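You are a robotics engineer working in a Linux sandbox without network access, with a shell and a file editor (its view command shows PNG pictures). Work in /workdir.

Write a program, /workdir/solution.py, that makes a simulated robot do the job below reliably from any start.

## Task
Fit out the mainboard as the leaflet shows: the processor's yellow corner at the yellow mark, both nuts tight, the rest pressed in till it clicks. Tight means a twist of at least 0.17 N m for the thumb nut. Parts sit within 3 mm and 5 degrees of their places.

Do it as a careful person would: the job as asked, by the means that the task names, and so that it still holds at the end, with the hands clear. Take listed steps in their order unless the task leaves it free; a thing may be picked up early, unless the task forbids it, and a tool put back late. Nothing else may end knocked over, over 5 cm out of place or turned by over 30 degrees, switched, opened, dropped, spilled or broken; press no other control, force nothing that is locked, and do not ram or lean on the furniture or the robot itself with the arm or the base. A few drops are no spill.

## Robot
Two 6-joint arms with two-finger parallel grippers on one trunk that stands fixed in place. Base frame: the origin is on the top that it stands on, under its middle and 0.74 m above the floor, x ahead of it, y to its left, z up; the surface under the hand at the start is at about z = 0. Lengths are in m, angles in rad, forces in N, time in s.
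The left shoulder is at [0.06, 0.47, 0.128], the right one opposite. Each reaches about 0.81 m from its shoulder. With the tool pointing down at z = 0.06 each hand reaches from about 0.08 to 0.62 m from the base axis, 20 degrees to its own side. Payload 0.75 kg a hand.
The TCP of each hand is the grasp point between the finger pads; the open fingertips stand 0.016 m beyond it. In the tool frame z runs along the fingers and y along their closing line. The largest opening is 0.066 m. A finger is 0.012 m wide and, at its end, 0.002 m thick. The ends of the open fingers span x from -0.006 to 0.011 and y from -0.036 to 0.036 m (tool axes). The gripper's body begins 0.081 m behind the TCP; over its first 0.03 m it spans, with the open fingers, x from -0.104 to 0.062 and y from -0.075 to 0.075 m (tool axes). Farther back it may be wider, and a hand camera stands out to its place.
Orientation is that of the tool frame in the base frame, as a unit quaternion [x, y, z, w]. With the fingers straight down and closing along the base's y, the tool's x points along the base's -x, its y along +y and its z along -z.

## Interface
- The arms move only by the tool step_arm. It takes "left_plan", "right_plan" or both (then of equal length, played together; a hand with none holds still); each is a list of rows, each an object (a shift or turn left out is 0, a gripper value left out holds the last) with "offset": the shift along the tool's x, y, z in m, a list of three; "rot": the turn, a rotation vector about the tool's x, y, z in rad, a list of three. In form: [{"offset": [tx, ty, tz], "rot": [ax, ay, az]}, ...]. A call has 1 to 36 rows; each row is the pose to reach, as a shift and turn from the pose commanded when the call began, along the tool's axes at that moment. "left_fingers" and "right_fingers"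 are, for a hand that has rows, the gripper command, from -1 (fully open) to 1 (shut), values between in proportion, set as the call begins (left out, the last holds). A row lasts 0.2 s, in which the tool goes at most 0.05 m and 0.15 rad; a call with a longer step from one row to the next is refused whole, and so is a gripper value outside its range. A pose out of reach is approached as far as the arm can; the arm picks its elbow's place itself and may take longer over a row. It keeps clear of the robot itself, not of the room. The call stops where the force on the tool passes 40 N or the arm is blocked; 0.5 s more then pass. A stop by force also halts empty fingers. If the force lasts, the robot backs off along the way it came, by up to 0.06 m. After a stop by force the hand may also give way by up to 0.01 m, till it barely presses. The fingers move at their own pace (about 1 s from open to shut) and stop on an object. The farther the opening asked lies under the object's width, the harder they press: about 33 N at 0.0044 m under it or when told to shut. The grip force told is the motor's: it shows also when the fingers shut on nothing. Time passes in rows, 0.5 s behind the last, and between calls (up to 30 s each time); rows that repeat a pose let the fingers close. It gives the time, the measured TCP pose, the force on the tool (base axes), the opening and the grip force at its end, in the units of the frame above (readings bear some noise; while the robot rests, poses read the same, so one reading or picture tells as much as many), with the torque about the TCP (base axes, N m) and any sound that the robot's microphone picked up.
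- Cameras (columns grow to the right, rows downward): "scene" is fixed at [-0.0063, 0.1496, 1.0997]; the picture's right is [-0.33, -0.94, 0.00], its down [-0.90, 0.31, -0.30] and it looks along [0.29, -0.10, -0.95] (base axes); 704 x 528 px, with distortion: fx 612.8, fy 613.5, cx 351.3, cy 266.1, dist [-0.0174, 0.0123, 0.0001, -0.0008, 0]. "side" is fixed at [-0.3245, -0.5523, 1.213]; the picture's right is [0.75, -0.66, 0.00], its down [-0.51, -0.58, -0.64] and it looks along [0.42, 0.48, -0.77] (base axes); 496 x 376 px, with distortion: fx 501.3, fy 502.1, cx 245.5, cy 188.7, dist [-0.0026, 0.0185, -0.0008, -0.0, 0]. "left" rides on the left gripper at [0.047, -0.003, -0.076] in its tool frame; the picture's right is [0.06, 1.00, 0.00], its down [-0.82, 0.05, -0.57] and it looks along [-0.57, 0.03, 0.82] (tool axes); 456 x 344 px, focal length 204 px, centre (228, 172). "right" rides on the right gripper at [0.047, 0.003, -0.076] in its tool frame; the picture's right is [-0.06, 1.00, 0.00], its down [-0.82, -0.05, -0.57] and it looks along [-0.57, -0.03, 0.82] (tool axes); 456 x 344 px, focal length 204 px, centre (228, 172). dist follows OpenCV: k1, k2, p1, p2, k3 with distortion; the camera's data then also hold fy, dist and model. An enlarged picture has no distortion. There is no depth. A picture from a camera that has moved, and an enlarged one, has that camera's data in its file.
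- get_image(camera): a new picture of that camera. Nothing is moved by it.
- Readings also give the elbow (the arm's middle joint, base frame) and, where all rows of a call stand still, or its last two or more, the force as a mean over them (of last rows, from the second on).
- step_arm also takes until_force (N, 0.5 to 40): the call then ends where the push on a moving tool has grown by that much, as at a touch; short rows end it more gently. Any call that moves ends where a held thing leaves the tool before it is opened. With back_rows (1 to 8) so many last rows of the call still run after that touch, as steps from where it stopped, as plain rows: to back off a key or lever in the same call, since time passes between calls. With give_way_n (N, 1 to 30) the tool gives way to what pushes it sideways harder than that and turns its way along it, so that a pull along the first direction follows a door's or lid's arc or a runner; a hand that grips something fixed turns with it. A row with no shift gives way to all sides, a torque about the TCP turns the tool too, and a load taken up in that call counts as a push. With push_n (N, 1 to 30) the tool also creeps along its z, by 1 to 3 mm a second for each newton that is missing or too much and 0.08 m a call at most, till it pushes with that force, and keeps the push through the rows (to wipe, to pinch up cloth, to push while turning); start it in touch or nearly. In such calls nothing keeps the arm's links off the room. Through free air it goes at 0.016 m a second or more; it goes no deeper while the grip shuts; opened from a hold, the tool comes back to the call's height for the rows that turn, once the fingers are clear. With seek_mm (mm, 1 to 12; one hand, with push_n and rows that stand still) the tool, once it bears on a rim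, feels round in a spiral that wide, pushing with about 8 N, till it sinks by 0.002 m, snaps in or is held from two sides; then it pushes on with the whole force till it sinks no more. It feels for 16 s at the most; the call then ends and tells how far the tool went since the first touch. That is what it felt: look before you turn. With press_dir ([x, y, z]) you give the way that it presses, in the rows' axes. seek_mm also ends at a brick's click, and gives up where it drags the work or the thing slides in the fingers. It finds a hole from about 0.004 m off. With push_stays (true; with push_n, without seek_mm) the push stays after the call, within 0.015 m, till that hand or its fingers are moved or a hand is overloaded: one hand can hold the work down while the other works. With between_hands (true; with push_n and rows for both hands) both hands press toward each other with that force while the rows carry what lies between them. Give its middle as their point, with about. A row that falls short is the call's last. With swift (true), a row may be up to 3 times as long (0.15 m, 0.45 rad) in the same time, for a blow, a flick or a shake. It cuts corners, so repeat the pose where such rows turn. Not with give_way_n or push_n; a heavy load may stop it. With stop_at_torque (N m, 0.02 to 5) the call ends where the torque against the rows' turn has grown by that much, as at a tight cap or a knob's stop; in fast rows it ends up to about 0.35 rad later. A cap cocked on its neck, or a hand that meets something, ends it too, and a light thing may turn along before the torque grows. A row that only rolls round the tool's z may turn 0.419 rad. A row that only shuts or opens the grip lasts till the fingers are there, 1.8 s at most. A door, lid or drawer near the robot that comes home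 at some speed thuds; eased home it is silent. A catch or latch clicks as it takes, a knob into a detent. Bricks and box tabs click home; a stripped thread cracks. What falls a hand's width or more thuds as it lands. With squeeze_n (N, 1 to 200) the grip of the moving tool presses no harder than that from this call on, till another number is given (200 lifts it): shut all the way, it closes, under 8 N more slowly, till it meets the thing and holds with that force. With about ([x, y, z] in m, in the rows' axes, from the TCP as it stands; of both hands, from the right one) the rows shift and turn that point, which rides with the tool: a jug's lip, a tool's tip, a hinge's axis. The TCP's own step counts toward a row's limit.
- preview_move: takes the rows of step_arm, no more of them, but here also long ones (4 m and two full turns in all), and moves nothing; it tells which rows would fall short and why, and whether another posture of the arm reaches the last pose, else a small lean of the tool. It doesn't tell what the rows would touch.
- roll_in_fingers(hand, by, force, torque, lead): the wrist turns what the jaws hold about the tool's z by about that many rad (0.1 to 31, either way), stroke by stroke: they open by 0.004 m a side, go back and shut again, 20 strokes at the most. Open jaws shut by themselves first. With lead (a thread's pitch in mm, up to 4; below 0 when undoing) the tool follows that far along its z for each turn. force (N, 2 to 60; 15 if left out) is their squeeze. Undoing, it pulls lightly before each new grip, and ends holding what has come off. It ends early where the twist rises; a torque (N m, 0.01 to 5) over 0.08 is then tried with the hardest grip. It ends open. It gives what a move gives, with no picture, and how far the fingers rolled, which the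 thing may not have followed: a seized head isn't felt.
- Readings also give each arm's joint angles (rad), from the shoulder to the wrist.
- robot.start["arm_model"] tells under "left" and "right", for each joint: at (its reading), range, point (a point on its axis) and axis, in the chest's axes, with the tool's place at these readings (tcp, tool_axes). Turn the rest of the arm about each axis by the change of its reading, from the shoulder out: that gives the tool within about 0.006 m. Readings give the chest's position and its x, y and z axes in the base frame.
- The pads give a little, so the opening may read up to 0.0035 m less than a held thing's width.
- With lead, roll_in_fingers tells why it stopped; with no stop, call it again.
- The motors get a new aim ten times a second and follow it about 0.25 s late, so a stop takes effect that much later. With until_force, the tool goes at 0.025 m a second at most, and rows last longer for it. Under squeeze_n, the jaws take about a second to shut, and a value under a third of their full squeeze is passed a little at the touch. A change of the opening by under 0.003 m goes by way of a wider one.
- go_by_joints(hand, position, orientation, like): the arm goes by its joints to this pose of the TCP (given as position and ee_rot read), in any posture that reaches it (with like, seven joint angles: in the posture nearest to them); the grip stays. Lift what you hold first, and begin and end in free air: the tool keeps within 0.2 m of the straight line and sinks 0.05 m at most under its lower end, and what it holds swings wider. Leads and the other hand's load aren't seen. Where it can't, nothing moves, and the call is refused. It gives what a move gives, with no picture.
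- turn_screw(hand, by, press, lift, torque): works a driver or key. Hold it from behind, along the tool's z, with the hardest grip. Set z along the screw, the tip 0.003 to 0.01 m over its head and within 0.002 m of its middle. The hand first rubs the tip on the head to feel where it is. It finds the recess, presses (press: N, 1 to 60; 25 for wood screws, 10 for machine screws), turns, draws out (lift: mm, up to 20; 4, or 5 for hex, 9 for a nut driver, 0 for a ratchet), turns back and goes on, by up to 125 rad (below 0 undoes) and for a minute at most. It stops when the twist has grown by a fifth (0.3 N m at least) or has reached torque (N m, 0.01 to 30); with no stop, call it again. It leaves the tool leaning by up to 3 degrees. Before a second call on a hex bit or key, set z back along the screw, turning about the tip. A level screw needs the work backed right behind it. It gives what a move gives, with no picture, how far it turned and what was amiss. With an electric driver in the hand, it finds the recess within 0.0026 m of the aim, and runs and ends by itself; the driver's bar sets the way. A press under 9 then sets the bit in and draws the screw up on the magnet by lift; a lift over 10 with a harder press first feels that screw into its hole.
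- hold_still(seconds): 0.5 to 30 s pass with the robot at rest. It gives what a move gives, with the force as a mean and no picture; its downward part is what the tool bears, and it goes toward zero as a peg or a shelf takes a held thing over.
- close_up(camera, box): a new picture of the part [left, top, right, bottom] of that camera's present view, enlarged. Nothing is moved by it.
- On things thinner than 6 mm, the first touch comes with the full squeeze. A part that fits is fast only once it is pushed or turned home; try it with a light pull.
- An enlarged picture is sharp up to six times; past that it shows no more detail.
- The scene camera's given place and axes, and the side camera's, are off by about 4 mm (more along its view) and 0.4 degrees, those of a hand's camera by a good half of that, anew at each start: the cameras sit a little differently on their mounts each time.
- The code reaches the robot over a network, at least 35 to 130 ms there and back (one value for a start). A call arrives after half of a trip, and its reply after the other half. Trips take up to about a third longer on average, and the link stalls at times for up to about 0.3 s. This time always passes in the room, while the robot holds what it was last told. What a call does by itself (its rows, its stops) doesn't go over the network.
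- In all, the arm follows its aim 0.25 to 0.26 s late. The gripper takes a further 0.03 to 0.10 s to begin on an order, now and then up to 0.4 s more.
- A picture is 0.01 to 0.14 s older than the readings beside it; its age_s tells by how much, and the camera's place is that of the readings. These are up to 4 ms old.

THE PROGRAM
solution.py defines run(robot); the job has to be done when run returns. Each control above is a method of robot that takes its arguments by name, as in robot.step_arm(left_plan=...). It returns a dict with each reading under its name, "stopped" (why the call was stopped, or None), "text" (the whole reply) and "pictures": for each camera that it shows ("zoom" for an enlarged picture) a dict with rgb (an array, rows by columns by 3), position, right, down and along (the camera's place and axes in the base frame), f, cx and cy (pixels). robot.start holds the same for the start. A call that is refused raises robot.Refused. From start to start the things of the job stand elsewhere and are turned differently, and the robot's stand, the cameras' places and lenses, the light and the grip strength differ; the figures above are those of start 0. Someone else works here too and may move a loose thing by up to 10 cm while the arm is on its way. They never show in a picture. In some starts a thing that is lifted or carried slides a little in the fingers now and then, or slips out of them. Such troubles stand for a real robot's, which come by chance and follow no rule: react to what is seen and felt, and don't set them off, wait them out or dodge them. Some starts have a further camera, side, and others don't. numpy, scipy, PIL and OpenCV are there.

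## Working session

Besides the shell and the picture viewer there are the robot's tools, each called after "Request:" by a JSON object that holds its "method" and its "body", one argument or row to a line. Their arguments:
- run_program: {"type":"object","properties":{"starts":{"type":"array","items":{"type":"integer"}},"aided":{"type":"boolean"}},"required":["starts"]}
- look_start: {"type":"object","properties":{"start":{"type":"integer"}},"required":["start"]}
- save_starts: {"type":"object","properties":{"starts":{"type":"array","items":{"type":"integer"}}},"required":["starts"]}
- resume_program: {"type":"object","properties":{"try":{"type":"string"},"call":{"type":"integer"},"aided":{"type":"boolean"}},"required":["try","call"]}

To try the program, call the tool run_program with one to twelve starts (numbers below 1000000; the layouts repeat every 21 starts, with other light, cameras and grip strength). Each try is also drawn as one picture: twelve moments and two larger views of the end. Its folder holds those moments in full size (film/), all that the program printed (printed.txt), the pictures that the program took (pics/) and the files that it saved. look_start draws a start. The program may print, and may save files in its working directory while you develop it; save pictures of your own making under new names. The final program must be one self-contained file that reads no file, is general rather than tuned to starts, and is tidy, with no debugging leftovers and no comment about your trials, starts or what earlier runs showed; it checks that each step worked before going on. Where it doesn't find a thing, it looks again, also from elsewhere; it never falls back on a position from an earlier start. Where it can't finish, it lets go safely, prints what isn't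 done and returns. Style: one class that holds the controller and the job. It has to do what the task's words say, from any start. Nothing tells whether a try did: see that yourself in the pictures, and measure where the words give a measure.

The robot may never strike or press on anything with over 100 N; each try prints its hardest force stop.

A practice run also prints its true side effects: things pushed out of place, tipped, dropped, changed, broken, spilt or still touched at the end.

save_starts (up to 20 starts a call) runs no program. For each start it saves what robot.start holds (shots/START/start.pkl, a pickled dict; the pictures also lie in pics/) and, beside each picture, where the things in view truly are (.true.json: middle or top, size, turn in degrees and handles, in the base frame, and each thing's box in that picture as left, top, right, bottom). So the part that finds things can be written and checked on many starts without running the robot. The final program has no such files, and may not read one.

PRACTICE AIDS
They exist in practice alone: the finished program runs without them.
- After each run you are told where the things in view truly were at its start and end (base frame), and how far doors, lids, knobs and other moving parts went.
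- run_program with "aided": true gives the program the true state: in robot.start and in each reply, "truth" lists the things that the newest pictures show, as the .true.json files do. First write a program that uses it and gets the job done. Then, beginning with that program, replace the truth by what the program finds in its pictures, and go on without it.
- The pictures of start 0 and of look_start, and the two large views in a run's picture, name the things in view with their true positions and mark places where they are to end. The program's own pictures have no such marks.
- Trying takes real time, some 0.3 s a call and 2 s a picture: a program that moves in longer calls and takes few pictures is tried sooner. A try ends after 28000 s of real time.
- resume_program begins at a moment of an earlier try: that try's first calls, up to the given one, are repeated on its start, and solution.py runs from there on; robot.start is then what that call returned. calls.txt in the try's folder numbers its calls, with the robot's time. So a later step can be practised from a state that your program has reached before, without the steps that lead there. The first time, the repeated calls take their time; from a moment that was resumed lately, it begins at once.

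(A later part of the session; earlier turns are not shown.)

```bash
cd /workdir && cat src/j_job.py src/e_parts.py
```

```text
    # ------------------------------------------------------------ the whole job

    def install(self, part):
        """One try at bringing a part into its seat and making it fast there."""
        arm = self.left
        if self.overview is None:
            self.survey([])
        self.employ(arm)
        if part.shape is FAN and part.seat is None:
            self.face(arm, apply(self.cooler.pose, COOLER.middle), 0.17)
            miss = self.sight_seated(arm, self.cooler)[0]
            if self.cooler.has_entered(miss):
                part.seats = [self.cooler.seat @ flat_pose(*miss[:2], 36.5 * MM, miss[5]) @ T for T in yawed(np.eye(4), 1)[::6]]
        if part.seat is None:
            self.find(part)
            misses = [gap(inv(self.board.pose @ seat) @ part.pose, np.eye(4)) for seat in part.seats]
            part.seat = next((seat for seat, miss in zip(part.seats, misses)
                              if part.has_entered(miss) and abs(miss[5]) < max(5, 1.3 * len(misses)) * DEG), None)
        else:
            self.face(arm, apply(part.pose, part.shape.middle), 0.17)
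        if part.seat is None:
            self.put_in(arm, self.fetch(part))
        self.fasten(arm, part)

    def fasten(self, arm, part):
        """Checks by sight that a part has entered its seat, and presses or screws it home."""
        for presses in range(5):
            self.grip(arm, WIDEST)
            miss, seat = self.sight_seated(arm, part)
            if not part.has_entered(miss):
                self.face(arm, apply(part.pose, part.shape.middle), 0.17, 0.35)
                miss, seat = self.sight_seated(arm, part)
            if not part.has_entered(miss):
                part.seat, part.fast = None, False
                raise Trouble("it does not sit in its place")
            if part.shape is NUT and not part.fast:
                return self.screw_tight(arm, part, seat, miss[2])
            if not part.force or (miss[2] < 1.8 * MM or presses) and part.fast or presses >= 2 and miss[2] < 1.2 * MM:
                part.fast = True
                return None
            self.press_home(arm, part, max(miss[2], 0))
        raise Trouble("it does not click")

    def recover(self):
        """Draws both hands back from where a step broke off, and puts down what they still hold."""
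        for arm in self.arms:
            if arm.load and arm.opening < 2 * MM:
                arm.load.lose()
                arm.load = None
        for arm in sorted(self.arms, key=lambda arm: arm.load is not None):
            try:
                if arm.load:
                    self.follow(arm, arm.rising(arm.tool(), 0.12), 0.5)
                    self.employ(arm)
                    self.put_aside(arm)
                elif self.clearance(apply(arm.tool(), hand_skin(arm.opening, 15)), 0.03) < 0.03 or self.right.load:
                    self.withdraw(arm)
            except Trouble as trouble:
                self.log('recover', trouble)
                continue

    def persist(self, part, undone):
        """Tries a part again and again; `undone` keeps, for each part not yet in, the reason why."""
        undone[part.name] = f"the {part.needs} is not in"
        for self.setbacks in range(0 if part.needs in undone else 8):
            try:
                self.log('=====', part.name, self.setbacks); self.save(part)
                self.install(part)
                del undone[part.name]
                return
            except Trouble as trouble:
                undone[part.name] = str(trouble)
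                self.log('TROUBLE', trouble)
                self.recover()

    def review(self, parts):
        """Looks over the board from several sides. Returns those of the parts that were not seen to sit well."""
        arm, centre = self.left, self.board.pose[:3, 3] + UP * 0.04
        for lean in (0.6, 0.3, 0.6):
            if parts:
                self.face(arm, centre, 0.24, lean)
                board = self.need_board(arm, [self.look(arm)])
                misses = [self.sight_seated(arm, part, board)[0] for part in parts]
                parts = [part for part, miss in zip(parts, misses)
                         if not (part.fast and part.has_entered(miss) and miss[2] < 2 * MM)]
        return parts

    def fit_out(self, undone):
        """Does the steps in the leaflet's order, checks the result, and comes back to what is left."""
        self.survey(self.parts)
        self.employ(self.right)
        cards = sorted(self.parts[8:10], key=lambda card: 1 if card.pose is None else card.pose[1, 3])
        for _ in range(3):
            for part in self.parts[:8] + cards + self.parts[10:]:
                if part.name in undone:
                    self.persist(part, undone)
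            self.log('REVIEW')
            for part in self.review([part for part in self.parts[2:] if part.name not in undone]):
                self.persist(part, undone)
            if not undone:
                break

    def work(self):
        undone = {part.name: "the work broke off before it" for part in self.parts}
        try:
            self.fit_out(undone)
        except Trouble as trouble:
            print(f"The work broke off: {trouble}.")
            self.recover()
        for arm in self.arms:
            try:
                self.park(arm)
            except Trouble as trouble:
                print(f"The {arm.hand} hand is not parked: {trouble}.")
        for name, why in undone.items():
            print(f"Not done: the {name} ({why}).")
        if not undone:
            print("The mainboard is fitted out.")


# ---------------------------------------------------------------- things and the ways to hold them

TIP = np.array([1.75, 0, 16]) * MM
WIDEST = 66 * MM
SURE = 0.13

Grasp = collections.namedtuple("Grasp", "tool width cost")


class Thing:
    def __init__(self, shape, T=None):
        self.shape, self.pose = shape, T


class Part(Thing):
    """A part of the kit. Its seat on the board is x, y, z (mm) and yaw (degrees); it fits in `turns` equal turns.

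    `rim` is the height over the seat at which a part rests that has missed it, and `force` is what makes it click.
    `grasps` serve to put it in, `spare` ones to move it about, and `thumbs` to press on its top.
    `slots` are its places in the foam holder, and `needs` names the part that has to be in before it.
    It is laid out on one of its `rests` and may end up on one of its `falls`; to get a better grasp it is set
    down on a face of its first stage, or failing that of the next.
    """

    def __init__(self, name, shape, seat, turns, grasps, spare, rim, force=0, thumbs=(), slots=(), needs=None):
        super().__init__(shape)
        self.name, self.needs, self.rim, self.force = name, needs, rim * MM, force
        self.grasps, self.spare, self.thumbs = grasps, spare, thumbs
        self.seats = [flat_pose(*np.array(seat[:3]) * MM, (seat[3] + 360 * k / turns) * DEG) for k in range(turns)]
        self.slots = [flat_pose(0, 0, 0, a) @ flat_pose(*np.array(slot[:3]) * MM, slot[3] * DEG + b)
                      for slot in slots for a in (0, np.pi) for b in (0, np.pi)[:3 - turns]]
        self.flat = bool(slots) and shape is not STICK
        self.faces = [shape.resting(down) for down in (-UP, Y, -Y, X, -X, UP)]
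        self.falls = [self.faces[k] for k in (0, 5, 1, 3, 2, 4)[:2 + max(4 // turns, 1)]]
        self.rests, self.stages = self.faces[:1], [self.faces[:1], self.faces[3:5]]
        if slots:
            self.rests, self.stages = self.faces[1:3], [self.faces[1:3] if self.flat else self.faces[1:5]]
        elif shape is not COOLER:
            self.stages[1] = self.faces[1:5]
        if shape is PROCESSOR:
            self.rests = [pose(-REST.low * UP)]
        if shape in (NETWORK_CARD, SOUND_CARD):
            self.rests = [shape.resting(side * Y + lean * UP) for side in SIDES for lean in (-0.4, 0, 0.4)]
        if shape is NUT:
            self.falls.append(shape.resting(Y - 0.93 * UP))
        self.skin = shape.skin(8)
        self.seat, self.merit, self.fast, self.upset, self.misses = None, 0, False, False, 0

    def lies(self, faces):
        """The poses about the origin in which it lies on one of these faces."""
        return [T for face in faces for T in yawed(face, len(self.seats) if abs(face[2, 2]) > 0.9 else 1)]

    def lose(self):
        self.pose, self.merit = None, 0

    def around(self, margin=12 * MM):
        return np.array(list(itertools.product(*zip(self.shape.low - margin, self.shape.high + margin))))

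    def stand_off(self, grasp, distance):
        """The tool's pose on its way down to a grasp, with the fingertips still this far over the part's top."""
        out = self.pose[2, :3] - grasp.tool[:3, 1] * (self.pose[2, :3] @ grasp.tool[:3, 1])
        out /= norm(out) + 1e-9
        return self.pose @ shifted(grasp.tool, out * ((self.shape.corners - apply(grasp.tool, TIP)) @ out + distance).max())

    def has_entered(self, miss):
        """Whether it has found its way in, if it is by this step off its seat."""
        if self.shape is PROCESSOR:
            return abs(miss[:2]).max() < 1.1 * MM and miss[2] + self.shape.high[0] * abs(miss[3:5]).sum() < 1.9 * MM
        highest = 3.5 * MM if self.shape is COOLER else 0.6 * self.rim + 2.5 * MM
        return norm(miss[:2]) < 2.7 * MM and miss[2] < highest and norm(miss[3:5]) < 10 * DEG

    def look_alikes(self):
        """The steps about its middle that leave its outline much the same."""
        size = self.shape.high - self.shape.low
        quarters = 4 // len(self.seats) if abs(size[0] - size[1]) < MM else 2 // len(self.seats)
        turns = [turn(UP * k * 2 * np.pi / len(self.seats) / quarters) for k in range(1, quarters)]
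        if abs(self.pose[2, 2]) < 0.7:
            turns += [turn(X * np.pi), turn(Y * np.pi)]
        return [pose(self.shape.middle - R @ self.shape.middle, R) for R in [np.eye(3)] + turns]


def pinch(place, axis, width, leans=(0, 0), out=UP):
    """The ways to put the fingertips at this place (mm) of a part, coming from `out` and leaning about the axis."""
    grasps = []
    for angle in np.arange(leans[0], leans[1] + 1, 6) * DEG:
        along = turn(axis * angle) @ -out
        for closing in (axis, -axis):
            R = np.array([np.cross(closing, along), closing, along]).T
            cost = min(abs(angle) / 0.3, 3) + norm(np.array(place[:2])) / 20
            grasps.append(Grasp(pose(np.array(place) * MM - R @ TIP, R), width * MM, cost))
    return grasps


def all_round(height, width, ways, lean=0):
    axes = [turn(UP * np.pi * k / ways) @ X for k in range(ways)]
    return [grasp for axis in axes for grasp in pinch((0, 0, height), axis, width, (-lean, lean))]


def flatways(places, depth, height):
    """The ways to take a flat part across its height when it lies on either face; deep ones are better."""
    return [grasp._replace(cost=grasp.cost + 1.3 * (depth - deep)) for x in places for side in SIDES for deep in {depth, 1.6}
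            for grasp in pinch((x, -deep * side, height / 2), UP, height, (-30, 30), side * Y)]


def kit():
    """The parts in the order of the leaflet."""
    nut = dict(turns=12, grasps=all_round(10.5, 24, 6, 12), spare=all_round(10.5, 24, 6, 180), rim=17.5, needs="cooler")
    memory = dict(turns=1, grasps=[grasp for x in (0, -15, 15) for grasp in pinch((x, 0, 20), Y, 6.7, (-42, 42))],
                  spare=flatways((-44, -22, 0, 22, 44), 1.6, 36), rim=6.2, force=32,
                  thumbs=pinch((0, 0, 36), X, 66, (-6, 6)), slots=[(-30, 30, 10, 90), (10, 30, 10, 90)])
    card = dict(turns=1, grasps=[grasp for x in (0, 12, -12) for grasp in pinch((x, 0, 27), Y, 8, (-42, 42))],
                spare=flatways((-32, -16, 0, 16, 32), 5, 50), rim=6.2, force=34,
                thumbs=pinch((0, 0, 50), X, 66, (-6, 6)), slots=[(0, -60, 10, 0), (0, -100, 10, 0)])
    sink = ([grasp for y in (0, -7, 7) for grasp in pinch((0, y, 11.5), X, 27.9, (-42, 42))]
            + [grasp for x in (-9, 9) for grasp in pinch((x, 0, 11.5), Y, 27.9, (-12, 12))])
    stick = pinch((0, 0, 30), Y, 7.2, (-42, 42)) + pinch((0, 0, 30), X, 17, (-54, 54))
    return [
        Part("processor", PROCESSOR, (-22, 22, 23, 0), 1, pinch((0, 0, 2.8), Y, 30, (-6, 6)), all_round(2.8, 30, 2, 12), 2.7),
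        Part("cooler", COOLER, (-22, 22, 29, 0), 2, all_round(22, 52, 2, 30),
             pinch((0, 0, 22), X, 52, (-180, 180)) + pinch((0, 0, 22), Y, 52, (-84, 84)), 19.5, needs="processor"),
        Part("first nut", NUT, (-22, 65, 34, 0), **nut),
        Part("second nut", NUT, (-22, -21, 34, 0), **nut),
        Part("beeper", BEEPER, (21, -30, 22.5, 0), 12, all_round(4, 13.6, 6, 18), all_round(6, 13.6, 6, 180), 4.7, 18,
             all_round(13, 4, 6)),
        Part("fan", FAN, (-22, 22, 65.5, 0), 4, all_round(4, 49.8, 2, 18), all_round(7, 49.8, 2, 180), 6, 26,
             all_round(15, 46, 2), needs="cooler"),
        Part("first memory module", MEMORY, (45, 18, 20.7, 90), **memory),
        Part("second memory module", MEMORY, (75, 18, 20.7, 90), **memory),
        Part("network card", NETWORK_CARD, (-36, -48, 20.7, 0), **card),
        Part("sound card", SOUND_CARD, (-36, -76, 20.7, 0), **card),
        Part("heat sink", SINK, (37, -69, 20.2, 0), 2, sink, all_round(8, 27.9, 2, 180), 1.6, 22, pinch((0, 0, 17), Y, 16)),
        Part("boot stick", STICK, (73, -68, 22.5, 0), 2, stick,
             pinch((0, 0, 30), X, 17, (-180, 180)) + pinch((0, 0, 30), Y, 7.2, (-180, 180)), 10.5, 30,
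             pinch((0, 0, 47), X, 9, (-6, 6)), [(46, 30, 5, 0)]),
    ]
```

```bash
cd /workdir && cat src/g_seeing.py; awk '/^\[979 /,/^\[1000 /' runs/041_start47/log.txt | cut -c1-220 | head -40; cat tools/nv.py
```

```text
    # ------------------------------------------------------------ seeing with a hand's camera

    def look(self, arm, points=None):
        """A picture from the hand, enlarged around the points if there are any."""
        whole = arm.view()
        pixels = np.array([(0, 0), whole.size]) if points is None else np.clip(whole.project(points), 0, whole.size)
        half = whole.size / 2 * np.clip(np.max(np.ptp(pixels, axis=0) / whole.size), 0.2, 1)
        middle = np.clip((pixels.min(0) + pixels.max(0)) / 2, half, whole.size - half)
        return self.shoot(arm.hand, (*(middle - half), *(middle + half)))

    def vantages(self, arm, centre, near, far, lean):
        """Postures in which the hand's camera looks at a point from so far away, leaning by up to so much."""
        around, spin, leans, distances = self.random.rand(4, 4000, 1)
        back = turn(UP * around * 2 * np.pi) @ turn(X * leans * lean)
        tools = pose(centre + back[..., 2] * (near + (far - near) * distances),
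                     back @ turn(UP * spin * 2 * np.pi) @ turn(X * (np.pi + 0.15))) @ inv(arm.mount)
        postures, margin = arm.solve(tools), 0.03 if arm.calibrated else 0.06
        postures = [angles for angles in postures[(arm.room(postures) > 0.15) & (abs(postures[:, 3]) < 1.3)][:200]
                    if self.clearance(apply(arm.tool(angles), hand_skin(WIDEST, 15)), margin) >= margin
                    and not arm.fouls_base(angles, WIDEST)]
        if not postures:
            raise Trouble("the hand's camera cannot be brought there")
        return np.array(postures)

    def face(self, arm, centre, distance, lean=0.2):
        """Brings the hand's camera to look at a point from about so far and so steeply, and from a new side."""
        postures = self.vantages(arm, centre, distance - 0.02, distance + 0.12, 0.9)
        sights = arm.camera(postures)[:, :3, 3] - centre
        cost = (abs(np.arccos(sights[:, 2] / norm(sights)) - lean) + 6 * abs(norm(sights) - distance)
                + 0.2 * abs(postures - arm.angles).max(1) + (norm(sights + centre - arm.camera()[:3, 3]) < 0.05)
                + 2 * (cast(self.scenery(), centre + UP * 0.03, sights - UP * 0.03)[0] < 1))
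        self.travel(arm, arm.tool(postures[cost.argmin()]), WIDEST)

    def sight_board(self, arm, views):
        """Learns the arm's errors from the board. Returns the board's pose as the arm sees it from here."""
        camera, board = arm.camera(), self.board.pose
        there = lever(board[:3, 3] - camera[:3, 3])
        doubt = np.linalg.cholesky(there @ arm.camera_doubt(arm.angles) @ there.T) * 1.5
        others = self.scenery(self.board)
        fit = Fit(views, BOARD, board, doubt, others, 0)
        if fit.score < 0.62 or not arm.calibrated:
            wide = Fit(views[:1], BOARD, board, spread(10, 5, 0.5, 0.2) if arm.calibrated else doubt, others, 3000)
            wide = Fit(views, BOARD, wide.pose, spread(3, 1.5), others, 0)
            fit = wide if wide.score > fit.score + 0.1 or not arm.calibrated else fit
        self.note("board", arm, views, fit, others)
        if fit.score < (0.23 if arm.calibrated else 0.33):
            return None
        if arm.calibrated and norm(gap(fit.pose, board)[[0, 1, 5]] / (1, 1, 10)) > 2 * MM:
            self.log('BOARD MOVED', mmdeg(gap(fit.pose, board)))
            self.place_board(flat_pose(*fit.pose[:2, 3], 0, yaw_of(fit.pose)))
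        back = np.linalg.inv(there)
        seen = self.board.pose @ inv(fit.pose) @ camera
        arm.learn(arm.angles, seen, back @ fit.covariance @ back.T)
        for view in views:
            view.pose = arm.camera()
        return arm.camera() @ inv(seen) @ self.board.pose

    def place_board(self, T):
        self.board.pose = T
        for part in self.parts:
            if part.seat is not None:
                part.pose = T @ part.seat

    def calibrate(self, arm):
        """Looks at the board from postures that tell most about the arm's errors, till they are well known."""
        far = np.clip(norm(self.board.pose[:3, 3] - arm.shoulder) / 0.25 - 2, 0, 1)
        postures = self.vantages(arm, self.board.pose[:3, 3], 0.22, 0.3 + 0.1 * far, 0.7 + 0.3 * far)
        for _ in range(min(12, len(postures))):
            gain = np.linalg.slogdet(arm.camera_doubt(postures))[1]
            best = np.argmax(gain - 1.2 * abs(postures - arm.angles).max(1))
            self.travel(arm, arm.tool(postures[best]), WIDEST)
            self.sight_board(arm, [self.look(arm), self.look(arm, apply(self.board.pose, BOARD.corners * 0.6))])
            postures = np.delete(postures, best, 0)
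            if len(arm.sightings) >= 6:
                arm.calibrated = True
                self.log('errors', arm.hand, arm.errors * 1e3)
                return
        raise Trouble("the hand's camera does not find the board")

    def sight_part(self, arm, part, doubt):
        """Finds a lying part anew from close by."""
        views = [self.look(arm, apply(part.pose, part.around()))]
        others = self.scenery(part)
        fit = locate(views[0], part.shape, part.pose, doubt, others, 1500)
        self.note(part.name, arm, views, fit, others)
        if fit.score < 0.25:
            part.lose()
            raise Trouble("it is not where it was seen")
        part.pose = fit.pose

    def sight_load(self, arm, view):
        """Finds how the part sits between the fingers; it is taken to have slid only where that shows clearly."""
        tool, others = arm.tool(), self.scenery(arm.load)
        axes = lever(tool[:3, :3] @ (arm.grasp[:3, 3] - TIP)) @ np.kron(np.eye(2), tool[:3, :3])
        firm, loose, wild = (
            locate(view, arm.load.shape, tool @ arm.grasp, axes * doubt * np.repeat((MM, DEG), 3), others, 800)
            for doubt in ((0.5, 1.2, 1.2, 0.5, 0.15, 0.6), (3, 1.2, 4, 1, 4, 1), (6, 3, 6, 5, 10, 4)))
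        fit = loose if loose.score > firm.score + 0.05 or arm.jolted else firm
        fit = wild if wild.score > fit.score + 0.12 else fit
        self.note("held " + arm.load.name, arm, [view], fit, others)
        self.log('  firm %.2f loose %.2f wild %.2f' % (firm.score, loose.score, wild.score), mmdeg(gap(inv(tool) @ fit.pose, arm.grasp)))
        if fit.score < 0.25:
            raise Trouble("it is not seen between the fingers")
        arm.grasp, arm.jolted = inv(tool) @ fit.pose, False

    def sight_seated(self, arm, part, board=None):
        """How far a part on the board is from its seat, in the seat's axes, and that seat's pose as the arm sees it."""
        view = self.look(arm, apply(self.board.pose @ part.seat, part.around()))
        if board is None:
            board = self.need_board(arm, [self.look(arm), view])
        others = [(shape, board @ inv(self.board.pose) @ T) for shape, T in self.scenery(part)]
        fit = Fit([view], part.shape, board @ part.seat, spread(1.5, 1.5, 3, 2), others, 1500)
        self.note('seated ' + part.name, arm, [view], fit, others)
        miss = gap(inv(board @ part.seat) @ fit.pose, np.eye(4))
        self.log('SEATED', part.name, '%.2f' % fit.score, mmdeg(miss))
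        return (miss if fit.score > 0.25 else np.ones(6)), board @ part.seat

    def need_board(self, arm, views):
        board = self.sight_board(arm, views)
        if board is None:
            self.overview = None
            raise Trouble("the board is not where it was seen")
        return board
[979 1628.5] fit 212 inspect second memory module score 0.42 count 166
[979 1628.5]   merits [0.39 0.33 0.19 0.14] [-0.43 -0.46  0.11 -0.01  0.   -0.07]
[979 1628.5] TROUBLE there is no way to take it
[979 1628.5] ===== second memory module 5 real 2540
[981 1632.1] fit 213 inspect second memory module score 0.46 count 143
[981 1632.1]   merits [0.39 0.31 0.24 0.16] [ 0.18  0.18 -0.06 -0.01  0.    0.02]
[981 1632.1] TROUBLE there is no way to take it
[981 1632.1] ===== second memory module 6 real 2544
[983 1635.9] fit 214 inspect second memory module score 0.48 count 139
[983 1635.9]   merits [0.34 0.35 0.19 0.16] [ 0.4  -1.44  0.27 -2.11 -0.46  0.24]
[983 1635.9] TAKE left second memory module tip [ 0.  0. 20.] z [ 0.67  0.   -0.74] cost 4.6 open 23 clear 8.0 low 25.2
[985 1639.9] fit 215 second memory module score 0.61 count 249
[987 1641.5] fit 216 second memory module score 0.58 count 269
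[990 1645.3] at grasp [-0.48 -0.68  0.14 -0.02  0.1  -0.25] [-0.4  3.7 -2.4]
[991 1646.7] gripped 0.0059 32.1 width 0.0067
[995 1652.1] fit 217 held second memory module score 0.61 count 268
[995 1652.1]   firm 0.61 loose 0.61 wild 0.66 [-0.08  0.38 -0.14 -0.11 -0.43 -0.27]
[995 1652.1] fit 218 board score 0.64 count 418
[1001 1657.6] fit 219 held second memory module score 0.56 count 316
[1001 1657.6]   firm 0.56 loose 0.56 wild 0.59 [ 0.02  0.32 -0.02 -0.17 -0.01 -0.29]
[1001 1657.6] fit 220 board score 0.62 count 654
[1003 1660.6] touch [ 0.65 -0.38  6.19 -0.16 -0.14 -0.04] [-0.6 -0.7  4.4]
[1004 1662.9]   bear 5.0 [ 0.86 -0.49  5.06  0.26  0.08 -0.14] [-4.1  3.8  6.2]
[1005 1665.2]   bear 11.0 [ 0.71 -0.62  3.67 -0.31  0.24  0.14] [-0.1 -0.7 13.8]
[1006 1667.5]   bear 17.0 [ 0.62 -0.52  2.37 -0.2   0.23  0.19] [-0.5  2.7 19.9]
[1007 1669.7]   bear 23.0 [-0.53 -0.34 -0.39 -0.41  0.86  0.59] [ 1.6 -0.4 25.1]
[1014 1678.2] fit 221 board score 0.50 count 893
[1014 1678.2] fit 222 seated second memory module score 0.54 count 223
[1014 1678.2] SEATED second memory module 0.54 [ 0.61 -0.65  1.41 -0.3  -1.37  0.11]
[1016 1684.5] fit 223 board score 0.57 count 342
[1022 1693.4]   thumbs 8.0 [ 0.06 -0.21  2.76 -0.05 -0.02 -0.06] [-4.22  4.7   7.95]
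[1023 1695.6]   reply step_arm None | heard: snap
[1023 1695.6]   thumbs 16.0 [ 1.09  0.08  0.88 -0.14  0.05  0.02] [ 1.27 -0.41 17.34]
[1028 1699.8] fit 224 board score 0.67 count 779
[1028 1699.8] fit 225 seated second memory module score 0.52 count 322
[1028 1699.8] SEATED second memory module 0.52 [ 0.52 -0.33  0.3  -0.62 -0.06  0.03]
[1028 1699.8] REVIEW
[1030 1703.3] fit 226 board score 0.52 count 326
[1031 1703.3] fit 227 seated first nut score 0.62 count 134
[1031 1703.3] SEATED first nut 0.62 [-0.05  0.34  0.19  1.12  1.14  0.5 ]
"""nv.py run note[:view] ... : overlays of fits -> /tmp/a.png   (env C=cols W=width RAW=1)"""
exec(open('/workdir/tools/lib.py').read())
import os
LEAF=LEAFLET
def load(run): return pickle.load(open(f'/workdir/runs/{run}/log.pkl','rb'))
def mkview(v):
    w=View.__new__(View); w.blinds=[]; w.rgb=(v[0] if v[0].ndim==3 else cv2.imdecode(v[0],1)).astype(np.float32); w.size=np.array(w.rgb.shape[1::-1]); w.f,w.centre,w.pose=v[1:4]; return w
def shape_of(what):
    for p in kit():
        if what.endswith(p.name): return p.shape
    return {'board':BOARD,'holder':HOLDER}.get(what.split()[-1])
def others_of(n): return [(globals()[k[0]] if isinstance(k[0],str) else Shape(k[0]),T) for k,T in n['others'] if not isinstance(k[0],str) or globals().get(k[0]) is not None]
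if __name__=='__main__':
    ims=[];lab=[]; N=None
    for a in sys.argv[1:]:
        if '_start' in a: N=load(a)['notes']; continue
        i,_,j=a.partition(':'); n=N[int(i)]; v=mkview(n['views'][int(j or -1)])
        ims.append(draw(v,[] if os.environ.get('RAW') else [(shape_of(n['what']),n['pose'])],others_of(n))); lab.append('%s %s %.2f'%(i,n['what'],n['score']))
    save(ims,int(os.environ.get('C',3)),w=int(os.environ.get('W',456)),labels=lab)
```

```bash
cd /workdir && cat src/g_finding.py; cat tools/lib.py | head -40; cat /tmp/t6.py
```

```text
    # ------------------------------------------------------------ finding things

    def shoot(self, camera, box):
        """An enlarged picture of a part of a camera's view."""
        picture = self.call("close_up", camera=camera, box=[int(v) for v in box])["pictures"]["zoom"]
        if camera == "scene":
            return View(picture, self.tints[camera], self.left.body() + self.right.body())
        arm = getattr(self, camera)
        view = View(picture, self.tints[camera], [(fingers(arm.opening, 1.5), arm.tool())])
        view.pose = arm.camera()
        return view

    def chart(self, camera, whole):
        """Takes enlarged pictures of all the table that shows in a camera's whole view."""
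        pixels = whole.project(Chart.grid(0.02).reshape(-1, 3))
        pixels, size = pixels[whole.holds(pixels)], whole.size / 2.6
        last = np.maximum(pixels.max(0) - size, 0)
        first = np.minimum(pixels.min(0), last)
        corners = itertools.product(*map(np.linspace, first, last, 2 + ((last - first) / (0.82 * size)).astype(int)))
        boxes = [(*corner, *(corner + size)) for corner in corners
                 if np.all(abs(pixels - corner - size / 2) < 0.41 * size, 1).any()]
        return Chart([self.shoot(camera, box) for box in [(0, 0, *whole.size)] + boxes])

    def charts(self):
        """Yields charts of the table: by the scene camera with the left arm in two places, then by the left hand."""
        for swung in (0.75, 1.9):
            self.park(self.right), self.park(self.left, swung)
            self.overview = self.chart("scene", View(self.robot.start["pictures"]["scene"]))
            self.leaflets += [Thing(LEAFLET, T) for T in self.overview.leaflets()
                              if all(abs(T[1, 3] - known.pose[1, 3]) > 0.3 for known in self.leaflets)]
            self.place_board(self.spot(self.overview, self.board))
            if self.board.pose is not None:
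                self.holder.pose = self.spot(self.overview, self.holder)
                yield self.overview
        if self.board.pose is None:
            raise Trouble("the board is nowhere to be seen")
        self.employ(self.left)
        for place in ((0.22, 0.3, 0), (0.42, 0.44, 0), (0.44, 0.14, 0), (0.2, -0.02, 0), (0.4, -0.08, 0)):
            self.face(self.left, np.array(place), 0.3)
            chart = self.chart("left", self.left.view())
            if self.holder.pose is None:
                self.holder.pose = self.spot(chart, self.holder)
            yield chart

    def survey(self, wanted):
        """Looks for these parts as they are laid out, till all are surely found."""
        for number, chart in enumerate(self.charts()):
            for _ in range(2):
                self.identify(chart, [part for part in wanted if part.merit < SURE])
            if all(part.merit >= SURE for part in wanted) and (self.leaflets or number):
                break
        self.clutter = self.overview.clutter(self.scenery())
        if self.first_sight is None:
            self.first_sight, self.laid_out = self.overview, self.scenery(self.board, self.holder)

    def spot(self, chart, thing):
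        """The pose of the board or the holder; it stays what it was unless the chart clearly shows another."""
        others = self.scenery(self.board, self.holder, *self.parts)
        (likeness, guess), = chart.candidates(thing.shape, yawed(np.eye(4), 1), 1, chart.hidden_by(others))
        fit = max((Fit(chart.views[:1], thing.shape, guess @ T, spread(4, 6, 0.1, 0.05), others, 800)
                   for T in yawed(np.eye(4), 1)[::6]), key=lambda fit: fit.score)
        self.log('spot', len(thing.shape.solids), '%.2f %.2f' % (likeness, fit.score), fit.pose[:2, 3] * 1e3, yaw_of(fit.pose) / DEG)
        if likeness < 0.33 or fit.score < 0.25:
            return thing.pose
        if thing.pose is not None and norm(apply(fit.pose, thing.shape.corners) - apply(thing.pose, thing.shape.corners)).max() < 6 * MM:
            return thing.pose
        return flat_pose(*fit.pose[:2, 3], 0, yaw_of(fit.pose))

    def matches(self, chart, part, fallen):
        """The places in a chart that look like the part, as it is laid out or else fallen, each as (merit, pose)."""
        unsure = [part] + [other for other in self.parts if other.merit < SURE]
        beds = [self.board, self.holder] + [self.rest] * (part.shape is PROCESSOR)
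        on_board = chart.hidden_by([(BOARD, self.board.pose)])
        barred = chart.hidden_by(self.scenery(*beds, *unsure))
        if part.upset and chart is self.overview:
            barred |= ~(chart.changed_since(self.first_sight) | chart.hidden_by(self.laid_out))
        lies = part.lies(part.falls if fallen else part.rests)
        guesses = chart.candidates(part.shape, lies, 5, barred | on_board)
        if fallen:
            guesses += chart.candidates(part.shape, lies, 3, barred | ~on_board)
        guesses = [(likeness, self.perched(part, T, chart.eye),
                    spread(4, 6, 4, 8) if fallen or T[2, 2] < 0.9 else spread(4, 6, 0.4, 0.1)) for likeness, T in guesses]
        if self.holder.pose is not None and not fallen:
            guesses += [(0.8, self.holder.pose @ slot, spread(1.5, 1, 0.4, 0.5)) for slot in part.slots]
        others, found = self.scenery(*unsure), []
        for likeness, T, doubt in guesses:
            view = chart.view_of(part.shape, T)
            fit = locate(view, part.shape, T, doubt, others, 600)
            found.append((likeness * fit.score * hue_match(view, part.shape, fit.pose, others), fit.pose))
        return found

    def perched(self, part, T, eye):
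        """A part's pose on the table, moved towards the eye till it rests on the board or the holder, if it is over one."""
        middle = apply(T, part.shape.middle)
        beds = [(thing.shape, thing.pose) for thing in (self.board, self.holder) if thing.pose is not None]
        level = np.clip(1 - cast(beds, np.r_[middle[:2], 1], -UP[None])[0][0], 0, 0.027)
        return shifted(T, (eye - middle) * level / (eye - middle)[2])

    def rivals(self, part, T):
        """The other parts that are believed to be where this one would be."""
        return [other for other in self.parts if other is not part and other.pose is not None
                and other.shape.distance(apply(inv(other.pose) @ T, part.shape.middle[None]), MM) < MM]

    def identify(self, chart, parts):
        """Gives these parts the best places in a chart that no other part has a better claim to."""
        kinds = {part.shape: part for part in parts}
        found = {shape: self.matches(chart, part, False) for shape, part in kinds.items()}
        claims = [(merit, T, part) for part in parts for merit, T in found[part.shape]]
        for merit, T, part in ranked(claims):
            rivals = self.rivals(part, T)
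            if merit > max([0.04, part.merit] + [other.merit for other in rivals]):
                for other in rivals:
                    other.lose()
                part.pose, part.merit = T, merit
        self.log('identify', *['%s %.2f %s' % (p.name, p.merit, p.pose is not None and (np.round(apply(p.pose, p.shape.middle) * 1e3), np.round(p.pose[2, :3], 1))) for p in parts]) if parts else None

    def suspects(self, chart, part):
        """The poses in a chart that are worth a closer look for a lost part, the best first."""
        found = self.matches(chart, part, False)
        found += [(merit * (1 if part.upset else 0.7), T) for merit, T in self.matches(chart, part, True)]
        found = [(merit, T) for merit, T in ranked(found) if merit > 0.08
                 and all(other.merit < SURE for other in self.rivals(part, T))]
        self.log('suspects', *['%.2f %s' % (m, np.round(apply(T, part.shape.middle) * 1e3)) for m, T in found[:5]])
        return [T for _, T in found]

    def inspect(self, part):
        """Looks at a loose part from close by, and finds just how it lies. Returns whether it is there."""
        middle, others = apply(part.pose, part.shape.middle), self.scenery(part)
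        still = spread(5, 5, 0.4, 0.1) if part.pose[2, 2] > 0.999 else spread(5, 5, 3, 4)
        for _ in range(2):
            self.face(self.left, middle, 0.17)
            view = self.look(self.left, apply(part.pose, part.around(0.04)))
            fits = [(locate(view, part.shape, part.pose @ twin, doubt, others, 2000), handicap)
                    for twin in part.look_alikes() for doubt, handicap in ((still, 0), (spread(6, 6, 7, 10), 0.07))]
            merits = [(fit.score - handicap) * hue_match(view, part.shape, fit.pose, others) for fit, handicap in fits]
            fit = fits[np.argmax(merits)][0]
            self.note('inspect ' + part.name, self.left, [view], fit, others)
            self.log('  merits', np.array(merits), mmdeg(gap(fit.pose, part.pose)))
            if max(merits) > 0.22:
                part.pose, part.merit = fit.pose, 1
                return True
        return False

    def study(self, part):
        """Finds how a part lies that may have fallen, from above and from aside. Returns whether it is there."""
        arm, shape, others = self.left, part.shape, self.scenery(part)
        middle, floor = apply(part.pose, shape.middle), apply(part.pose, shape.corners)[:, 2].min()
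        self.face(arm, middle, 0.17)
        above = self.look(arm, apply(part.pose, part.around(0.02)))
        guesses = [shifted(T, (*middle[:2], max(floor, 0))) for T in part.lies(part.falls)]
        found = [appraise(above, shape, part.pose, spread(4, 6), others)] + shortlist(above, shape, guesses, others)
        merit, best = ranked(found)[0]
        self.keep(part, 'above', above, others, found)
        if merit < 0.15:
            return False
        for lean in (0.7, 0.55):
            self.face(arm, apply(best, shape.middle), 0.17, lean)
            aside = self.look(arm, apply(best, part.around()))
            merit, T = triangulate(above, aside, shape, [T for _, T in found], others)
            self.keep(part, 'aside', aside, others, [(merit, T)])
            if merit > 0.3:
                part.pose, part.merit, part.upset = T, 1, True
                return True
        return False

    def confirm(self, part):
        return part.pose is not None and (not part.upset and self.inspect(part) or self.study(part))

    def find(self, part):
        """Makes sure where a loose part is; if it is not where it was, the whole table is searched."""
        if self.confirm(part):
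            return
        part.lose()
        checked = [np.ones(3)]
        for chart in self.charts():
            quota = len(checked) + 2
            for T in self.suspects(chart, part):
                middle = apply(T, part.shape.middle)
                if len(checked) < quota and norm(middle - checked).min() > 0.012:
                    checked.append(middle)
                    part.pose = T
                    if self.confirm(part):
                        self.clutter = self.overview.clutter(self.scenery())
                        return
                    part.lose()
        raise Trouble("it is nowhere to be seen")
import glob, pickle, sys, time
open('/tmp/_all.py','w').write(''.join(open(f).read() for f in sorted(glob.glob('/workdir/src/[a-w]_*.py')))); exec(compile(open('/tmp/_all.py').read(),'/tmp/_all.py','exec'))
np.set_printoptions(precision=2,suppress=True,linewidth=200)
def draw(view,items,others=(),k=2,gamma=0.7):
    im=cv2.resize((255*(np.clip(view.rgb,0,255)/255.)**gamma).astype(np.uint8),None,fx=k,fy=k,interpolation=cv2.INTER_CUBIC)
    for n,(shape,T) in enumerate(items):
        o=Outline(view,shape,T,list(others)+[x for j,x in enumerate(items) if j!=n],3.0)
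        if not len(o.points): continue
        off,mer=o.search(3,2); good=(mer*(abs(off)<1.0)).max(1)>0.25
        for p,g in zip(o.pixels,good):
            cv2.circle(im,tuple(np.round((p*k-0.5)*4).astype(int)),2,(0,255,0) if g else (255,0,0),-1,cv2.LINE_8,2)
    return im
def save(ims,cols,out='/tmp/a.png',w=None,labels=None):
    w=w or ims[0].shape[1]; h=w*3//4; o=[]
    for i,im in enumerate(ims):
        s=min(w/im.shape[1],h/im.shape[0]); im=cv2.resize(im,None,fx=s,fy=s,interpolation=cv2.INTER_AREA) if abs(s-1)>.02 else im
        c=np.zeros((h,w,3),np.uint8); c[:im.shape[0],:im.shape[1]]=im[:h,:w,::-1]
        cv2.putText(c,str(labels[i] if labels else i),(4,14),0,.5,(0,0,255),1); o.append(c)
    while len(o)%cols: o.append(o[0]*0)
    cv2.imwrite(out,np.vstack([np.hstack(o[i:i+cols]) for i in range(0,len(o),cols)]))
exec(open('/tmp/t5.py').read().split("def one(")[0])
def one(a):
    run,k,seed=a; rs=np.random.RandomState(seed); p=kit()[k]
    s=revive(R(),run,p.name.replace(' ','_')+'0'); p=s.parts[k]; src=p.pose[:3,3]; dst=(s.board.pose@p.seats[0])[:3,3]
    if k>7: src=np.array((.25,0,0)) if rs.rand()<.5 else src
    faces=p.falls if k in(2,4,5,10) else [p.faces[1],p.faces[2]] if k in(6,8) else [p.faces[1],p.faces[1],p.faces[3]] if k==11 else [p.faces[0],p.faces[3]] if k==1 else p.faces[:1]
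    f=faces[rs.randint(len(faces))]
    for _ in range(300):
        c=src+(dst-src)*rs.rand()+rs.randn(3)*.045; T=flat_pose(c[0],c[1],0,rs.uniform(0,6.3))@f
        if p.slots and s.holder.pose is not None and np.all(abs(apply(inv(s.holder.pose),c*(1,1,0))[:2])<HOLDER.high[:2]-.01): T=shifted(T,UP*.016)
        p.pose=T
        if s.distance(apply(T,p.skin)+UP*.001,.01,p)>0: break
    head='%s %s tilt %s at %s'%(run[-2:],p.name,tilt(p.pose),np.round(apply(p.pose,p.shape.middle)*1e3)); t0=time.time(); r=plan(s,p)
    return (k,r,head,time.time()-t0)
if __name__=='__main__':
    import multiprocessing as mp
    J=[(run,k,100*i+k+1000*j) for i,run in enumerate(('038_start0','038_start10','038_start8','039_start19','039_start16')) for k in (11,10,2) for j in range(8)]
    with mp.Pool(2) as p: Rr=p.map(one,J,1)
    for k,r,h,t in Rr:
        if r.startswith('FAIL') or r.count('lay')>2 or 'clear -' in r: print(h,r.replace('noshove T noshove T noshove T noshove T','NOWAY'),'%.0fs'%t)
    print(len(Rr),'fail',sum(r[1].startswith('FAIL') for r in Rr),'shoves',sum(' shove' in r[1] for r in Rr),'max t %.0f'%max(r[3] for r in Rr))
```

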